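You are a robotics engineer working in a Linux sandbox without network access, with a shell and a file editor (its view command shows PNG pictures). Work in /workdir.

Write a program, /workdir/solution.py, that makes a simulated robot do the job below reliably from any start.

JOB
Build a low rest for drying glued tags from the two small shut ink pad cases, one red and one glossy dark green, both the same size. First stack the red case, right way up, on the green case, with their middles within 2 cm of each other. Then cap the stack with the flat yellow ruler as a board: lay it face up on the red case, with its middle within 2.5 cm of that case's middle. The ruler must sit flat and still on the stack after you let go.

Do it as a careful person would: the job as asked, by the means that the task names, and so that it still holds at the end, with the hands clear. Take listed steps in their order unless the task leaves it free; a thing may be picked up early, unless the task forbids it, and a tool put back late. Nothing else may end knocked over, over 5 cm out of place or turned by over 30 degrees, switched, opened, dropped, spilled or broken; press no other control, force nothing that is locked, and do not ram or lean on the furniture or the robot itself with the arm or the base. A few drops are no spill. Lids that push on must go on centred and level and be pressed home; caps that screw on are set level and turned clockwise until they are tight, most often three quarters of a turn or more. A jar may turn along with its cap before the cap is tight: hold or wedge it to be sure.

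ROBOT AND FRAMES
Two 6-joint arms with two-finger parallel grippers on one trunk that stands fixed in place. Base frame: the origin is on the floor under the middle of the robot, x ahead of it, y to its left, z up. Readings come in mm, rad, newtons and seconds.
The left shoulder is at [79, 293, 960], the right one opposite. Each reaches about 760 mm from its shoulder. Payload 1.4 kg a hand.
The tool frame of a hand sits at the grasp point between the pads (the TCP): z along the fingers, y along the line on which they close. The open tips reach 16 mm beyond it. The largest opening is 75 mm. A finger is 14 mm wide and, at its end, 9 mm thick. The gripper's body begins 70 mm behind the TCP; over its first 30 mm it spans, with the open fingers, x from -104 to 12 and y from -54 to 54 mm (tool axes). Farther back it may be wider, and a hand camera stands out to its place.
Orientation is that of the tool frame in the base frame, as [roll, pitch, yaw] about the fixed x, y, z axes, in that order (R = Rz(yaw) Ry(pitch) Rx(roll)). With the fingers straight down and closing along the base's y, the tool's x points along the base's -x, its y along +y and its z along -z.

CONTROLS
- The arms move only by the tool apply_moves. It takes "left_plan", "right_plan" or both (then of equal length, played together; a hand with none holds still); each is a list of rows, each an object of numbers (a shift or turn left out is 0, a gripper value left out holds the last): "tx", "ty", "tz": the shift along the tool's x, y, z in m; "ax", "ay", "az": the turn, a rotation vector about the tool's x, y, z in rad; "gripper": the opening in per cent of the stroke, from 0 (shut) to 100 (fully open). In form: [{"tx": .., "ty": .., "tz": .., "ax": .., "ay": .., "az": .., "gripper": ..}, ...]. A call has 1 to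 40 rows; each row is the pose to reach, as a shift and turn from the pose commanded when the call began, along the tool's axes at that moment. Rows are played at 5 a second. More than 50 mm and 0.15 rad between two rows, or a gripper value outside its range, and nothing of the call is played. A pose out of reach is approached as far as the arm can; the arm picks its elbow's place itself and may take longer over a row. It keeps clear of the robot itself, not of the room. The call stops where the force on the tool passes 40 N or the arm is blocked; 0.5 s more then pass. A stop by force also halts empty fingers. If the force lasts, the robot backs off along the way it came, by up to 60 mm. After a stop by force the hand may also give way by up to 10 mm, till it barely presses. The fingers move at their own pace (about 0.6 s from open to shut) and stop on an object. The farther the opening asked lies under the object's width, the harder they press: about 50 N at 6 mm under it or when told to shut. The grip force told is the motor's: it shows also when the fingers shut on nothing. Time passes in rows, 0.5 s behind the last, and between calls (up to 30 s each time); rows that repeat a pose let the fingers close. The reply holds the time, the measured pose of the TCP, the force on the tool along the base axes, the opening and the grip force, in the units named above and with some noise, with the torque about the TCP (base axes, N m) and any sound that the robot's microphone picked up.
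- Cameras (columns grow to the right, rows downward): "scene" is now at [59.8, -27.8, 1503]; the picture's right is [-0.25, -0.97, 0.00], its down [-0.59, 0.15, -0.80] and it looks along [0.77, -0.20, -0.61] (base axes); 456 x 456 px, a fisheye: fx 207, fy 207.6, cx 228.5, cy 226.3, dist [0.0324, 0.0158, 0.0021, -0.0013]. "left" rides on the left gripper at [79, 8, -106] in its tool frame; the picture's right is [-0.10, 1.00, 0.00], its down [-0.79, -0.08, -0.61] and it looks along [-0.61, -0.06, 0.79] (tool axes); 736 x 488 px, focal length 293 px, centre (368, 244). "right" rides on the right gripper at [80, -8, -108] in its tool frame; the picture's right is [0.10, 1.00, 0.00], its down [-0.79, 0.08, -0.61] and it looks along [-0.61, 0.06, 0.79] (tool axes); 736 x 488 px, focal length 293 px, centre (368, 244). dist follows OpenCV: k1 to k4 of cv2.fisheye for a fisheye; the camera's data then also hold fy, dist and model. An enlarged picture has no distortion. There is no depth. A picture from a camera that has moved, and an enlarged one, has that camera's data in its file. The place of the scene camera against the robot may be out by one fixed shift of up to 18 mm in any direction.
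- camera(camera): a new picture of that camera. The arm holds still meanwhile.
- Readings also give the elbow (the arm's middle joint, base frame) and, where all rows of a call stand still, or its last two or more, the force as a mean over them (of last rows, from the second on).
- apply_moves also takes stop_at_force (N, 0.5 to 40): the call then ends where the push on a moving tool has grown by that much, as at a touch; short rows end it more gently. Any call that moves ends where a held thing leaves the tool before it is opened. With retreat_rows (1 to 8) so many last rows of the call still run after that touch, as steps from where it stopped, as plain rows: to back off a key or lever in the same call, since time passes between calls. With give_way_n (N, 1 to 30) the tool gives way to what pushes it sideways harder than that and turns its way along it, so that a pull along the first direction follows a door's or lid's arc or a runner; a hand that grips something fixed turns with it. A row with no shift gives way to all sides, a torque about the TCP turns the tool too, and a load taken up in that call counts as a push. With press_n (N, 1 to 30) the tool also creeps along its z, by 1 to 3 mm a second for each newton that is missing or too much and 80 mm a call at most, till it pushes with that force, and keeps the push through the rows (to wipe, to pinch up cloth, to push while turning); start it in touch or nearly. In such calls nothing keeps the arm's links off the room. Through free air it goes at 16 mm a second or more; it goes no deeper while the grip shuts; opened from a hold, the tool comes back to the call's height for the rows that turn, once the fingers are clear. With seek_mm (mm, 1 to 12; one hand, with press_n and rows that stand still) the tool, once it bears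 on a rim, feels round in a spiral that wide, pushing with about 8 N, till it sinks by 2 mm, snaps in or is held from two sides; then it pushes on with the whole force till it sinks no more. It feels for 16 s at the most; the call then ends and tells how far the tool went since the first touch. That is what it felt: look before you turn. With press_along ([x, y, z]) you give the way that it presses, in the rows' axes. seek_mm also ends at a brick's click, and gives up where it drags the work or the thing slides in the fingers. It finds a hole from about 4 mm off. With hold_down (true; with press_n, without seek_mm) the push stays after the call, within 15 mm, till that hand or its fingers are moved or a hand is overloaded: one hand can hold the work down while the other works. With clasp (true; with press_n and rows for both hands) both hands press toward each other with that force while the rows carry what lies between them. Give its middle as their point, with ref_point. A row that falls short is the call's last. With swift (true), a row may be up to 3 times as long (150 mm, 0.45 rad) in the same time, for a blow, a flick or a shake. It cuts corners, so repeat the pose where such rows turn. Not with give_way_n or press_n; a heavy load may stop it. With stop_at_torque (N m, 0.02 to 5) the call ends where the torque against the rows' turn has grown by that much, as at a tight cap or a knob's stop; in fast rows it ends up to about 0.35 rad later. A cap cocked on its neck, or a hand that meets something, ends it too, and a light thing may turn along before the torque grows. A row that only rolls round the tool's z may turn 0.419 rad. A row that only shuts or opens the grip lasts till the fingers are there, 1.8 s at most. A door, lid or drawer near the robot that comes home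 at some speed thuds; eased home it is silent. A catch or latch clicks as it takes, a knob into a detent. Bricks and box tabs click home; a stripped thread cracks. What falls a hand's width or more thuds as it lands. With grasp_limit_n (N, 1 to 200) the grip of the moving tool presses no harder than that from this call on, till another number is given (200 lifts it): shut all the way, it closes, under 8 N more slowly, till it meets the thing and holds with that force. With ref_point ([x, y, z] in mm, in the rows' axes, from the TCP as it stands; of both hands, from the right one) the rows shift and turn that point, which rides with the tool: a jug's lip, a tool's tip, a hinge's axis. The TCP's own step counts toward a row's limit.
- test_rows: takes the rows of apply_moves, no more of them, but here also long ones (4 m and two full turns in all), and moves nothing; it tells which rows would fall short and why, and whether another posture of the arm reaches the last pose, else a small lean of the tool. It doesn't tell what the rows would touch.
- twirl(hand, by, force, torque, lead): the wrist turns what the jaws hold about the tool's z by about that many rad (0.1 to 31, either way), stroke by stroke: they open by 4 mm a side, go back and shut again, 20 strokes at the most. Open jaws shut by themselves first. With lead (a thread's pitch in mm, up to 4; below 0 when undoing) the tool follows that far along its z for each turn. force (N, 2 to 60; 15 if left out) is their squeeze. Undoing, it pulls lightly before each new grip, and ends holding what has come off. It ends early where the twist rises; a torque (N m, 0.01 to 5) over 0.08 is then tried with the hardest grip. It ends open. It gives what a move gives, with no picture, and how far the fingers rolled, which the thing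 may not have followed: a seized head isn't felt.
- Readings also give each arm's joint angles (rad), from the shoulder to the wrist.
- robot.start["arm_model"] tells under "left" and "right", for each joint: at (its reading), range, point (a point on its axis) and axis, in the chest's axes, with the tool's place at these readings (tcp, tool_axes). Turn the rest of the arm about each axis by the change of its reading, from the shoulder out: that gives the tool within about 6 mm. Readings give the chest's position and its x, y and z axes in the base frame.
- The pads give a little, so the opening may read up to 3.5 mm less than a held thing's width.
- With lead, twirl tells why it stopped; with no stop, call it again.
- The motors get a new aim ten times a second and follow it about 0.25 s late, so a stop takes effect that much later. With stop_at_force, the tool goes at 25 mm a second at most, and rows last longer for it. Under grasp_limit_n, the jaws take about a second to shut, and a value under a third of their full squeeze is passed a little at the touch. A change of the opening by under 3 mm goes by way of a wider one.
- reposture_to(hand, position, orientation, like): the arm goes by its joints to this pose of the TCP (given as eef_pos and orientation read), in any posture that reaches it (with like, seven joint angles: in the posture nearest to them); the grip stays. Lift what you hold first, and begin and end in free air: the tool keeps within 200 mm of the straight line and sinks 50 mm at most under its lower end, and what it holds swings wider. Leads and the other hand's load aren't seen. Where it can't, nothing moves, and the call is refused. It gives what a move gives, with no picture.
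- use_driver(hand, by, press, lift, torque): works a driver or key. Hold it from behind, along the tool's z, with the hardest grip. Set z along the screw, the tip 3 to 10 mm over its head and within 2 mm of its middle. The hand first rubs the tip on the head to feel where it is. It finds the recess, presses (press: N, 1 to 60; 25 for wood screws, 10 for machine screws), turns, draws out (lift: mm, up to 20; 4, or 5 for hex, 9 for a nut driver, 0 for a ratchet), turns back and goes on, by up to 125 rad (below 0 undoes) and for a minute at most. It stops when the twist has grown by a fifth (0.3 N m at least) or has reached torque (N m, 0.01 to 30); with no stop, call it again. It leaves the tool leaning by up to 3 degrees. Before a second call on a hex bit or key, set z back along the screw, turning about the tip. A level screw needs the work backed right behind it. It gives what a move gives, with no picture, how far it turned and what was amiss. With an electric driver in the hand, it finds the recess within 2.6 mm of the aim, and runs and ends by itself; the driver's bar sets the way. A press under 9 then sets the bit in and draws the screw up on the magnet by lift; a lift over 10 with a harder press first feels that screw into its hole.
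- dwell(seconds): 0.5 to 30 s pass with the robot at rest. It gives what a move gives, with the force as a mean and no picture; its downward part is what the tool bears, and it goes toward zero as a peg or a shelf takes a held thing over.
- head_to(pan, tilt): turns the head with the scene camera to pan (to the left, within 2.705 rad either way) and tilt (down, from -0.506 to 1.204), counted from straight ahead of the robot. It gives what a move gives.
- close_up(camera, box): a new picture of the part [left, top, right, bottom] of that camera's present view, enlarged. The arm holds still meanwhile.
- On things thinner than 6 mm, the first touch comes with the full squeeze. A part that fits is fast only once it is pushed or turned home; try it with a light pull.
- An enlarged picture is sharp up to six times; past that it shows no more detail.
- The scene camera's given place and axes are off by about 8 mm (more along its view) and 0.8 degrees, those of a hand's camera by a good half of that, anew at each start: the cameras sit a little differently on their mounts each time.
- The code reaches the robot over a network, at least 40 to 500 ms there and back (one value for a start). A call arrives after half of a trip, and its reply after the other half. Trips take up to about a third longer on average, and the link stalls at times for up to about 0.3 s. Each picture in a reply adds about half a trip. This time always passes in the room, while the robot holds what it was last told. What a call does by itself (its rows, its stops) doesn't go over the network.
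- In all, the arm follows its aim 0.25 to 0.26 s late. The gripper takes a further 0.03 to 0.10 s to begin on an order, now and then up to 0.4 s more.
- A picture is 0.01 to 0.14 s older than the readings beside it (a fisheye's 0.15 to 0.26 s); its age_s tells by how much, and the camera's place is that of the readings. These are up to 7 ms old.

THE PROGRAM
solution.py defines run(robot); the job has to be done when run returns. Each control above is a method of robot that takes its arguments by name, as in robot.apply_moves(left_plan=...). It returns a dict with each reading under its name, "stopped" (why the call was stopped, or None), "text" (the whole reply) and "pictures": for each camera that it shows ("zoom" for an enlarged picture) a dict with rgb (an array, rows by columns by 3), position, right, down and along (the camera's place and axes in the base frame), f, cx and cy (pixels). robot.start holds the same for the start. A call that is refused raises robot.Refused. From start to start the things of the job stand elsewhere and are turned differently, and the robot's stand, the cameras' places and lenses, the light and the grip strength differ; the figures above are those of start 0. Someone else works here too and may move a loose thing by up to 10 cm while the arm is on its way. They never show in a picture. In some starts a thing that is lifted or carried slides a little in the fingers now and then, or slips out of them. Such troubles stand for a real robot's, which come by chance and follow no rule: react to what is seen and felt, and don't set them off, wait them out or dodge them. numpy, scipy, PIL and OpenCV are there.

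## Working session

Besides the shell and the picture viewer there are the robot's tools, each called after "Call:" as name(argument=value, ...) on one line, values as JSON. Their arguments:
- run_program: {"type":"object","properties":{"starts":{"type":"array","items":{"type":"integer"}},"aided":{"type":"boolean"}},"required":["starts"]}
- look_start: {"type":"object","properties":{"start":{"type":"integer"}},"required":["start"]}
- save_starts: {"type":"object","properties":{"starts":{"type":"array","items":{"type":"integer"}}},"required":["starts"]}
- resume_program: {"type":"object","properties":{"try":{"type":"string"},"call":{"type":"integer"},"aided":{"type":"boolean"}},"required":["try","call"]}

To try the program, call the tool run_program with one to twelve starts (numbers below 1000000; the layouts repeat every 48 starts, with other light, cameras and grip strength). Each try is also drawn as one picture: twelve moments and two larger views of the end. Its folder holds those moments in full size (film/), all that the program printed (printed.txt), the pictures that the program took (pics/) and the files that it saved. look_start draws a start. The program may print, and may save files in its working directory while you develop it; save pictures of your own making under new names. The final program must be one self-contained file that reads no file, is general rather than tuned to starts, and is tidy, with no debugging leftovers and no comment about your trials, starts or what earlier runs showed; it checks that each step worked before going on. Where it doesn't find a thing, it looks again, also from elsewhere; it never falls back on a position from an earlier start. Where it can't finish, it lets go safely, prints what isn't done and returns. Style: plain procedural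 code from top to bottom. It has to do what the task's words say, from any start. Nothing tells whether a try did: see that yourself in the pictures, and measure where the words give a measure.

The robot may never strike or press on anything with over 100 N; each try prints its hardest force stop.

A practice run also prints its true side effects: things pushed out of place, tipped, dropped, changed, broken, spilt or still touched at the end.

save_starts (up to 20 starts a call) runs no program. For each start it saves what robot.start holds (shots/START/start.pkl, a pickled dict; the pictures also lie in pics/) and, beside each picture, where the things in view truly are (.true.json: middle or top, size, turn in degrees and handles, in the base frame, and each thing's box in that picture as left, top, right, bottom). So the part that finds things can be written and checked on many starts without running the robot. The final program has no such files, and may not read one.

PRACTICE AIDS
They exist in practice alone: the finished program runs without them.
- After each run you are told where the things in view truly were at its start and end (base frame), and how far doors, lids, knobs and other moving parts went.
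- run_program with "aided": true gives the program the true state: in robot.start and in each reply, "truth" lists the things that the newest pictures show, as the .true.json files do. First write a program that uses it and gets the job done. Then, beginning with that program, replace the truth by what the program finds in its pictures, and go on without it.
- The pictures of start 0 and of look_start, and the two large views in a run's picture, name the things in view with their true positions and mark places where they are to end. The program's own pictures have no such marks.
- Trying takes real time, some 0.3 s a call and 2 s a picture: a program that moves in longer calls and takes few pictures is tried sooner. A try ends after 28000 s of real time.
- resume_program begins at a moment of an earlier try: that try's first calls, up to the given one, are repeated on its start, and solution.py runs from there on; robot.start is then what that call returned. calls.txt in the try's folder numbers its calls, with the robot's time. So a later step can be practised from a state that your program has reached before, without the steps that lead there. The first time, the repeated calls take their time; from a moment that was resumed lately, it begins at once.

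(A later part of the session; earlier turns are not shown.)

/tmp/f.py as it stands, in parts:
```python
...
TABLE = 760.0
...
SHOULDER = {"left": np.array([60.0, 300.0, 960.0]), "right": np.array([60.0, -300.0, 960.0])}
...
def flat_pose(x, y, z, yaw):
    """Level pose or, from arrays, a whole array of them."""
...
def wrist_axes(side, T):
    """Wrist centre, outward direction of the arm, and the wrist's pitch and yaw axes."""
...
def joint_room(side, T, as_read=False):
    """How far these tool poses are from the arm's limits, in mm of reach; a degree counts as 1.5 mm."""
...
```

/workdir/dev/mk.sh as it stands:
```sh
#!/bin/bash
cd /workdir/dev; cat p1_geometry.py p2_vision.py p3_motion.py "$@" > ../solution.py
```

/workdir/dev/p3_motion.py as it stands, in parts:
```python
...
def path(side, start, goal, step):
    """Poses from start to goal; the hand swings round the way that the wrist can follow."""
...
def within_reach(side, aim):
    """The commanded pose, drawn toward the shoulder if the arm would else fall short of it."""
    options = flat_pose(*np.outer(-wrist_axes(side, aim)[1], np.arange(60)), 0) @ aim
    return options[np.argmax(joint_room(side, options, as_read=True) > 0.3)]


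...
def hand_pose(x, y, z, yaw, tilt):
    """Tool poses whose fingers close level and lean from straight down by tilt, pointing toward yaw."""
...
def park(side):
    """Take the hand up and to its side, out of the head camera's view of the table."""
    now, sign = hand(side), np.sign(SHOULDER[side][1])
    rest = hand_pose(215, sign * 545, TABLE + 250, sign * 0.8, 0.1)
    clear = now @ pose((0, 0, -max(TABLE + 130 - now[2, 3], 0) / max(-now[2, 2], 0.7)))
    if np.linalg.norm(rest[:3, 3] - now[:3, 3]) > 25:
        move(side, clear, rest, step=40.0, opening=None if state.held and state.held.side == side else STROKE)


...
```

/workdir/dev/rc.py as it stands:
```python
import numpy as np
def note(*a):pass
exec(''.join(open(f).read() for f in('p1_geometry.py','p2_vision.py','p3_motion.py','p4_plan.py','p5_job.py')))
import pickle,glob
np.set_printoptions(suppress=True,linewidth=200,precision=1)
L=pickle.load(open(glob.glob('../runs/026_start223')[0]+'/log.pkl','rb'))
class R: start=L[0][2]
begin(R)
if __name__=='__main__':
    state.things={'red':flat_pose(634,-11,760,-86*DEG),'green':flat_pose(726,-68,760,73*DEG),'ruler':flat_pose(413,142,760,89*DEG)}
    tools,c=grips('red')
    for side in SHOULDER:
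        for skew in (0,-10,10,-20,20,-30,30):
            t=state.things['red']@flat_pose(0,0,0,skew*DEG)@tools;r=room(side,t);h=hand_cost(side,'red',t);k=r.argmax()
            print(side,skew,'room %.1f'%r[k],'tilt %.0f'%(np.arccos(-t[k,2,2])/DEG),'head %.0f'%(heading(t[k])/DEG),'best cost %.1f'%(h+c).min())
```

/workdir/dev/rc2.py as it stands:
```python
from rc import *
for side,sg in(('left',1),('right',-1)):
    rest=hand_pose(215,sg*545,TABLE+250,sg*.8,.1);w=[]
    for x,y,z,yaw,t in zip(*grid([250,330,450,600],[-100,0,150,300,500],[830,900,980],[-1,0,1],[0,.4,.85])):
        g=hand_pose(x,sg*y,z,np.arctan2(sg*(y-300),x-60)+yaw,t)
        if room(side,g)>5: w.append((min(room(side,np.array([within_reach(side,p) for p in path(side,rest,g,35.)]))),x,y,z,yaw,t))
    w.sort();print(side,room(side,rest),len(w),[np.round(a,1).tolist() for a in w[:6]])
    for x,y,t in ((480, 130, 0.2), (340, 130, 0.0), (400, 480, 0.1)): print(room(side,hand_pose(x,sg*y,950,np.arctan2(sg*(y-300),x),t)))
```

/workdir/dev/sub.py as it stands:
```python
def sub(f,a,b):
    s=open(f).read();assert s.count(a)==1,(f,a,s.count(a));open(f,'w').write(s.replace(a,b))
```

```bash
cd /workdir/dev; sed -i 's/min(room(side,np.array/min(joint_room(side,np.array/; s/print(side,room(side,rest)/print(side,joint_room(side,rest)/' rc2.py; python rc2.py | grep -E 'left|right'; cat s.sh; for s in 46 94 142; do echo == $s; grep -E 'False  |plan|LOST|RESET|STOPPED|SURVEY|NOTE|down|hold False' ../runs/032_start$s/notes.txt | cut -c1-150; done
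```

```text
left 14.996711409901394 308 [[-27.8, 250.0, 0.0, 830.0, -1.0, 0.8], [-27.8, 250.0, 0.0, 900.0, -1.0, 0.8], [-27.8, 250.0, 0.0, 980.0, -1.0, 0.8], [-24.4, 250.0, -100.0, 830.0, 0.0, 0.8], [-24.4, 250.0, -100.0, 900.0, 0.0, 0.8], [-24.4, 250.0, -100.0, 980.0, 0.0, 0.8]]
right 14.996711409901394 308 [[-27.8, 250.0, 0.0, 830.0, 1.0, 0.8], [-27.8, 250.0, 0.0, 900.0, 1.0, 0.8], [-27.8, 250.0, 0.0, 980.0, 1.0, 0.8], [-24.4, 250.0, -100.0, 830.0, 0.0, 0.8], [-24.4, 250.0, -100.0, 900.0, 0.0, 0.8], [-24.4, 250.0, -100.0, 980.0, 0.0, 0.8]]
#!/bin/bash
# s.sh RUN : only the unusual events and plans of each start of a run
for d in $(ls -d /workdir/runs/$1*/ | sort -V); do echo "== $(basename $d)"; 
sed 's/\.0,/,/g; s/\.0\]/]/g; s/  */ /g; s/\[ /[/g; s/ \]/]/g; s/ err .*//' $d/notes.txt | python3 -c "
import sys,re
out=[];lastplan=None
for l in sys.stdin:
    l=l.strip();m=re.search(r'moved \[(\S+) (\S+)\] (\S+)',l);h=re.search(r'hold True \[(\S+) (\S+) (\S+)\] \[(\S+) (\S+) (\S+)\]',l)
    if ' plan ' in l: lastplan=l;continue
    if ' down ' in l:
        v=[float(x) for x in re.search(r'\[[^\]]*\] down[^\[]*\[([^\]]*)\]',l).group(1).split()]
        out.append(re.sub(r' goal.*','',lastplan.split('plan ')[1]).replace('final True','').replace('final False','ASIDE')+' '+re.sub(r'(\] down[^\]]*\]).*',r'\1',l))
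    elif re.search('False|LOST|STOPPED|RESET|lean|NOTE',l) and not re.search('lower|rise|truth',l) or 'SURVEY' in l and '$2'!='' : out.append(l[:130])
    elif m and (abs(float(m[1]))+abs(float(m[2]))>12 or abs(float(m[3]))>5): out.append(l)
    elif h and (max(abs(float(x)) for x in h.groups())>4): out.append(l)
print('\n'.join(out))
"; done
== 46
[7] look scene red False    err [-0.3  0.  -0. ] [ 0.2  3.  10.9] 0.3s
[8] look scene red False    err [-0.3  0.  -0. ] [ 0.2  3.  10.9] 0.4s
[9] look scene green False    err [-0.3  0.  -0. ] [ 0.2  3.  10.9] 0.3s
[10] look scene red False    err [-0.3  0.  -0. ] [ 0.2  3.  10.9] 0.4s
[11] look scene red False    err [-0.3  0.  -0. ] [ 0.2  3.  10.9] 0.5s
[12] look scene green False    err [-0.3  0.  -0. ] [ 0.2  3.  10.9] 0.3s
[17] SURVEY [] gaps [230.7, 328.1]
[18] plan right cost 0.2 tilt 28 back 0 skew 0 final True goal [ 507.8 -585.5  780. ] 17
[22] plan right cost 0.1 tilt 28 back 0 skew 0 final True goal [ 507.4 -587.5  780. ] 27
[24] plan right cost 0.1 tilt 20 back 0 skew 0 final True goal [ 507.5 -586.9  780. ] 18
[35] down False True [-0.5 -0.5  0.1] [ 0.6 -0.2 -0.3]
[42] plan right cost 0.1 tilt 20 back 0 skew 0 final True goal [ 507.5 -586.9  780. ] 18
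[44] plan right cost 0.1 tilt 20 back 0 skew 0 final True goal [ 507.2 -588.   780. ] 13
[56] down True [-0.9  0.5 -0.3]
[71] SURVEY [] gaps [3.4, 491.5]
[72] plan right cost 0.3 tilt 20 back 0 skew 0 final True goal [ 507.7 -588.9  800. ] 112
[74] plan right cost 0.3 tilt 20 back 0 skew 0 final True goal [ 507.7 -588.9  800. ] 112
[89] down True True [-0.3  0.7  0. ] [ 0.7 -0.  -0.3]
[96] plan right cost 0.0 tilt 20 back -1 skew 0 final True goal [ 507.7 -588.9  800. ] 112
[98] plan right cost 0.0 tilt 20 back -1 skew 0 final True goal [ 507.8 -587.2  800. ] 112
[101] NOTE far end -40.00 0.4914805 0.17240977
[114] down True [-0.2  1.3 -1.5]
[129] SURVEY [] gaps [7.9, 5.8]
== 94
[7] look scene red False    err [ 0.   0.2 -0.1] [-0.4 -1.2 -4.2] 0.4s
[8] look scene red False    err [ 0.   0.2 -0.1] [-0.4 -1.2 -4.2] 0.3s
[9] look scene green False    err [ 0.   0.2 -0.1] [-0.4 -1.2 -4.2] 0.5s
[10] look scene red False    err [ 0.   0.2 -0.1] [-0.4 -1.2 -4.2] 0.5s
[11] look scene red False    err [ 0.   0.2 -0.1] [-0.4 -1.2 -4.2] 0.3s
[12] look scene green False    err [ 0.   0.2 -0.1] [-0.4 -1.2 -4.2] 0.3s
[17] SURVEY [] gaps [230.4, 326.9]
[18] plan right cost 0.1 tilt 20 back 0 skew 0 final True goal [ 485.6 -582.9  780. ] 22
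[22] plan right cost 0.1 tilt 20 back 0 skew 0 final True goal [ 487.6 -585.4  780. ] 17
[32] down False True [ 3.  -0.8  2. ] [-2.8 -2.1 -1.1]
[39] plan right cost 0.1 tilt 20 back 2 skew 0 final True goal [ 488. -585.  780.] 17
[41] plan right cost 0.0 tilt 23 back 2 skew 0 final True goal [ 488.  -586.2  780. ] 17
[52] down True [-1.7  0.7 -1.8]
[67] SURVEY [] gaps [2.4, 490.0]
[68] plan right cost 0.3 tilt 20 back 0 skew 0 final True goal [ 490.6 -586.4  800. ] 111
[70] plan right cost 0.3 tilt 20 back 0 skew 0 final True goal [ 490.6 -586.4  800. ] 111
[85] down True True [ 0.1 -0.2 -0.7] [0.1 0.  0.8]
[91] STOPPED stopped in row 6 (right hand): the held thing left the tool; the commanded pose is now the measured one
[91] AIM RESET 26.35 False
[91] LOST 0.00
[102] SURVEY [] gaps [2.8, 496.5]
[103] plan right cost 0.4 tilt 20 back 0 skew 0 final True goal [ 491.  -587.2  800. ] 112
[105] plan right cost 0.4 tilt 20 back 0 skew 0 final True goal [ 491.  -587.2  800. ] 112
[120] down True True [-0.7 -0.2 -0.1] [ 0.2 -0.7  0.1]
[127] plan right cost 0.0 tilt 22 back 0 skew 0 final True goal [ 491.  -587.2  800. ] 112
[128] STOPPED stopped in row 10 (right hand): the held thing left the tool; the commanded pose is now the measured one
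[128] AIM RESET 20.10 False
[128] LOST 0.00
[134] SURVEY [] gaps [2.4, 263.1]
[135] plan right cost 0.1 tilt 20 back 0 skew 0 final True goal [ 490.3 -586.2  800. ] 111
[137] plan right cost 0.1 tilt 20 back 0 skew 0 final True goal [ 490.3 -586.2  800. ] 111
[153] down True True [1.4 0.6 0.4] [-0.2  1.5 -0.4]
[160] plan right cost 0.0 tilt 20 back 0 skew 0 final True goal [ 490.3 -586.2  800. ] 111
[162] plan right cost 0.0 tilt 20 back 0 skew 0 final True goal [ 490.4 -585.9  800. ] 111
[165] NOTE far end -40.00 0.4508772 0.12616599
[178] down True [-0.3  0.9 -2.4]
[193] SURVEY [] gaps [3.0, 0.9]
== 142
[7] look scene red False    err [-0.   0.2 -0.2] [-0.4 -0.6 -2.4] 0.7s
[8] look scene red False    err [-0.   0.2 -0.2] [-0.4 -0.6 -2.4] 0.5s
[9] look scene green False    err [-0.   0.2 -0.2] [-0.4 -0.6 -2.4] 0.4s
[10] look scene red False    err [-0.   0.2 -0.2] [-0.4 -0.6 -2.4] 0.6s
[11] look scene red False    err [-0.   0.2 -0.2] [-0.4 -0.6 -2.4] 0.5s
[12] look scene green False    err [-0.   0.2 -0.2] [-0.4 -0.6 -2.4] 0.4s
[17] SURVEY [] gaps [230.1, 331.4]
[18] plan right cost 0.2 tilt 28 back 0 skew 0 final True goal [ 517.3 -575.8  780. ] 17
[22] plan right cost 0.1 tilt 20 back 0 skew 0 final True goal [ 516.4 -575.9  780. ] 17
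[34] down False True [-0.  -0.3  1.5] [-0.4 -0.3 -1.5]
[41] plan right cost 0.1 tilt 20 back 1 skew -0 final True goal [ 515.7 -575.7  780. ] 17
[43] plan right cost 0.1 tilt 20 back 1 skew -0 final True goal [ 516.5 -577.5  780. ] 18
[52] down True [-0.9  1.1 -0.5]
[67] SURVEY [] gaps [1.9, 489.9]
[68] plan right cost 0.3 tilt 20 back 0 skew 0 final True goal [ 516.6 -575.8  800. ] 112
[70] plan right cost 0.3 tilt 20 back 0 skew 0 final True goal [ 516.6 -575.8  800. ] 112
[85] down True True [1.4 0.4 0.1] [-0.2  1.4 -0. ]
[92] plan right cost 0.0 tilt 21 back 1 skew 0 final True goal [ 516.6 -575.8  800. ] 112
[94] plan right cost 0.1 tilt 20 back 0 skew 0 final True goal [ 517.4 -573.9  800. ] 113
[97] NOTE far end -40.00 0.34376317 0.0016079996
[111] down True [-1.3  0.9 -1.2]
[126] SURVEY [] gaps [4.1, 3.9]
```

View /workdir/runs/032_start94/film.png

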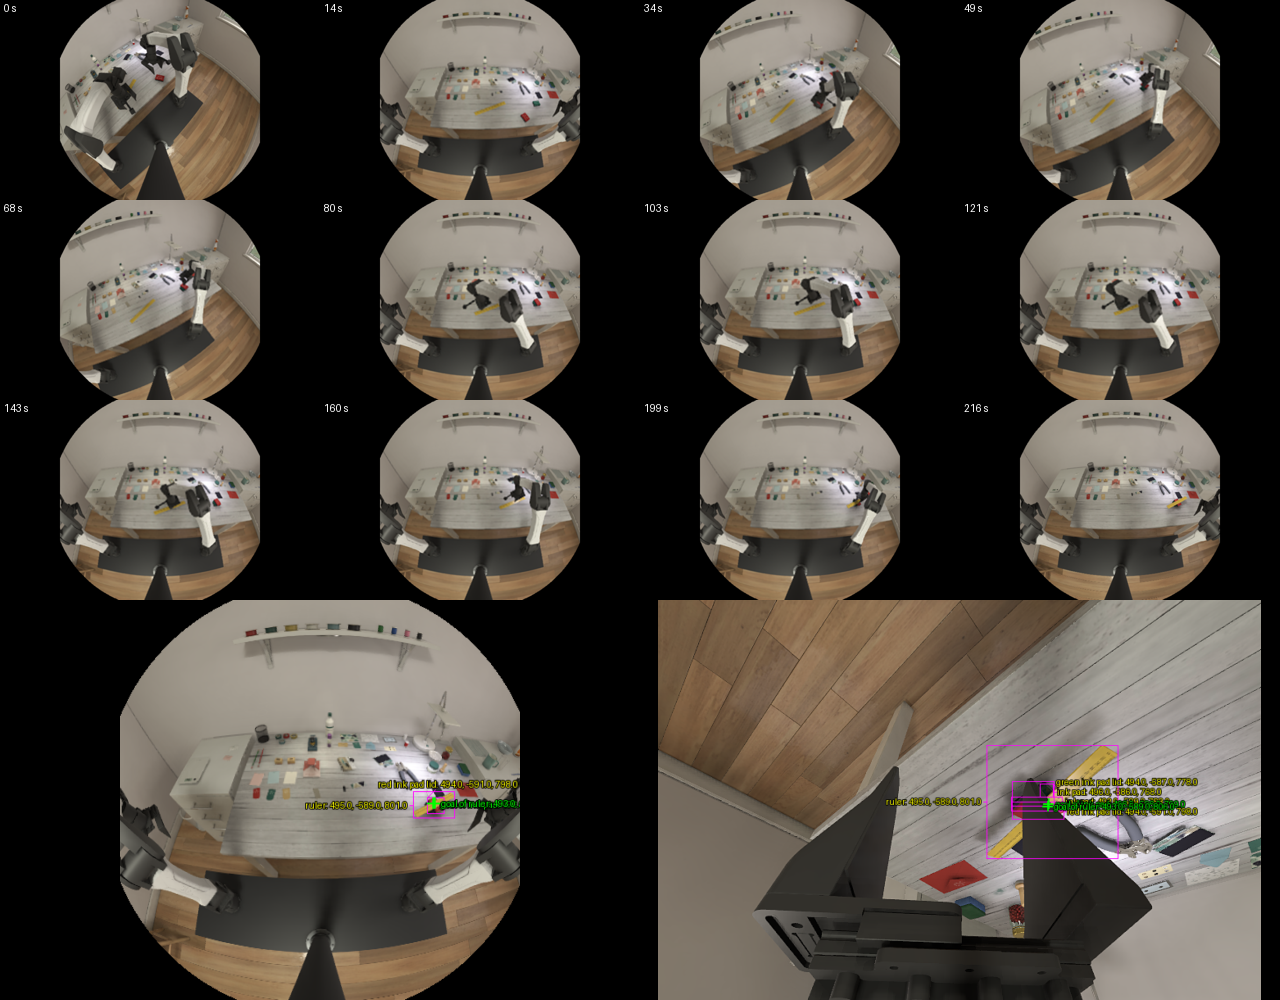

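```bash
cd /workdir/dev; cat > pk.py <<'E'
from rc import *
import os
if not os.path.exists('pk.pkl'):
    P=[]
    for d in sorted(glob.glob('../runs/02[2-69]_*')+glob.glob('../runs/032_*')):
        try: S=pickle.load(open(d+'/snap.pkl','rb'))
        except Exception: continue
        for s in S:
            if s[6]!='scene' and not s[5]['held']:
                T=s[5]['aim'][s[6]]
                if T[2,3]>825: P.append((d[8:],s[0],s[6],T))
    pickle.dump(P,open('pk.pkl','wb'))
P=pickle.load(open('pk.pkl','rb'));print(len(P))
for lab,(x,y,z,yaw,t) in {'old':(290,450,250,.3,.1),'new':(215,545,250,.8,.1),'b':(235,570,230,.8,.1),'c':(240,580,220,.8,.15),'d':(250,590,220,.8,.2)}.items():
    w=[]
    for d,k,side,g in P:
        sg=np.sign(SHOULDER[side][1]);rest=hand_pose(x,sg*y,TABLE+z,sg*yaw,t)
        ps=np.array(path(side,rest,g,35.)[:-1]);w.append((joint_room(side,ps).min(),d,k,side,g[:3,3]))
    w.sort(key=lambda a:a[0]);print(lab,'%.0f'%joint_room(side,rest),'neg',sum(a[0]<0 for a in w),'<5',sum(a[0]<5 for a in w))
    for a in w[:4]: print('    %.1f'%a[0],*a[1:])
E
OMP_NUM_THREADS=1 python pk.py
```

```text
392
old 16 neg 0 <5 0
    16.0 032_start94 105 right [418.7  12.2 848.9]
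    17.4 032_start142 70 right [417.2   5.5 848.6]
    17.4 032_start46 74 right [419.    4.8 850.1]
    17.8 022_start54 185 right [ 387.6 -123.9  954. ]
new 15 neg 1 <5 1
    -16.7 024_start160 61 right [290.9  -9.1 849.3]
    7.6 026_start223 62 right [282.1  48.1 851.4]
    12.1 032_start94 105 right [418.7  12.2 848.9]
    13.5 032_start142 70 right [417.2   5.5 848.6]
b 20 neg 1 <5 1
    -9.8 024_start160 61 right [290.9  -9.1 849.3]
    12.5 032_start94 105 right [418.7  12.2 848.9]
    13.8 032_start142 70 right [417.2   5.5 848.6]
    13.9 032_start46 74 right [419.    4.8 850.1]
c 27 neg 1 <5 1
    -13.4 024_start160 61 right [290.9  -9.1 849.3]
    12.0 026_start223 62 right [282.1  48.1 851.4]
    12.2 032_start94 105 right [418.7  12.2 848.9]
    13.9 032_start142 70 right [417.2   5.5 848.6]
d 31 neg 1 <5 1
    -14.2 024_start160 61 right [290.9  -9.1 849.3]
    10.3 026_start223 62 right [282.1  48.1 851.4]
    12.2 032_start94 105 right [418.7  12.2 848.9]
    13.6 032_start142 70 right [417.2   5.5 848.6]
```

```bash
cd /workdir/dev; cat > /tmp/ed.py <<'E'
from sub import sub
sub('p3_motion.py','''hand_pose(215, sign * 545, TABLE + 250, sign * 0.8, 0.1)''','''hand_pose(235, sign * 570, TABLE + 230, sign * 0.8, 0.1)''')
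sub('p3_motion.py','''    """The commanded pose, drawn toward the shoulder if the arm would else fall short of it."""
    options = flat_pose(*np.outer(-wrist_axes(side, aim)[1], np.arange(60)), 0) @ aim
''','''    """The commanded pose, shifted toward the shoulder or away from it if the arm would else fall short of it."""
    options = flat_pose(*np.outer(wrist_axes(side, aim)[1], sorted(range(-60, 60), key=abs)), 0) @ aim
''')
E
PYTHONPATH=. python /tmp/ed.py; sed -i "s/ps=np.array(path(side,rest,g,35.)\[:-1\])/ps=np.array([within_reach(side,p) for p in path(side,rest,g,35.)[:-1]])/; s/{'old.*}.items/{'b':(235,570,230,.8,.1)}.items/" pk.py; OMP_NUM_THREADS=1 python pk.py;  ./mk.sh p4_plan.py p5_job.py dbg.py; cat fin.py
```

```text
392
b 20 neg 0 <5 1
    0.3 024_start160 61 right [290.9  -9.1 849.3]
    12.5 032_start94 105 right [418.7  12.2 848.9]
    13.8 032_start142 70 right [417.2   5.5 848.6]
    13.9 032_start46 74 right [419.    4.8 850.1]
# true final state of each start of a run, from the last truth in its log
import pickle,sys,glob,numpy as np,re
for d in [d for a in sys.argv[1:] for d in sorted(glob.glob(f'../runs/{a}*'),key=lambda s:int(s.split('start')[1]))]:
    L=pickle.load(open(d+'/log.pkl','rb'));last={};fz=0
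    for l in L:
        r=l[2]
        for s in('left','right'):
            if s+'_contact_force' in r: fz=max(fz,np.linalg.norm(r[s+'_contact_force']))
        if 'truth' in r:
            T=r['truth'];T=T['things'] if isinstance(T,dict) else T
            p=[t for t in T if t['name']=='ink pad']
            if len(p)==2: last['pads']=sorted(p,key=lambda t:t['centre'][2])
            for t in T:
                if t['name']=='ruler': last['ruler']=t
    if not last: print(d[8:],'maxF %.0f'%fz);continue
    g,r=last['pads'];u=last['ruler'];gap=lambda a,b:np.hypot(*(np.array(a['centre'])-b['centre'])[:2])
    ok=gap(g,r)<20 and gap(r,u)<25 and r['centre'][2]==788 and u['centre'][2] in(801,802) and u['tilt']<2 and r['tilt']<2
    print(d[8:],'OK ' if ok else 'BAD','red %.0f z%.0f t%s'%(gap(g,r),r['centre'][2],r['tilt']),'ruler %.0f z%.0f t%s'%(gap(r,u),u['centre'][2],u['tilt']),'maxF %.0f'%fz,len(L))
```

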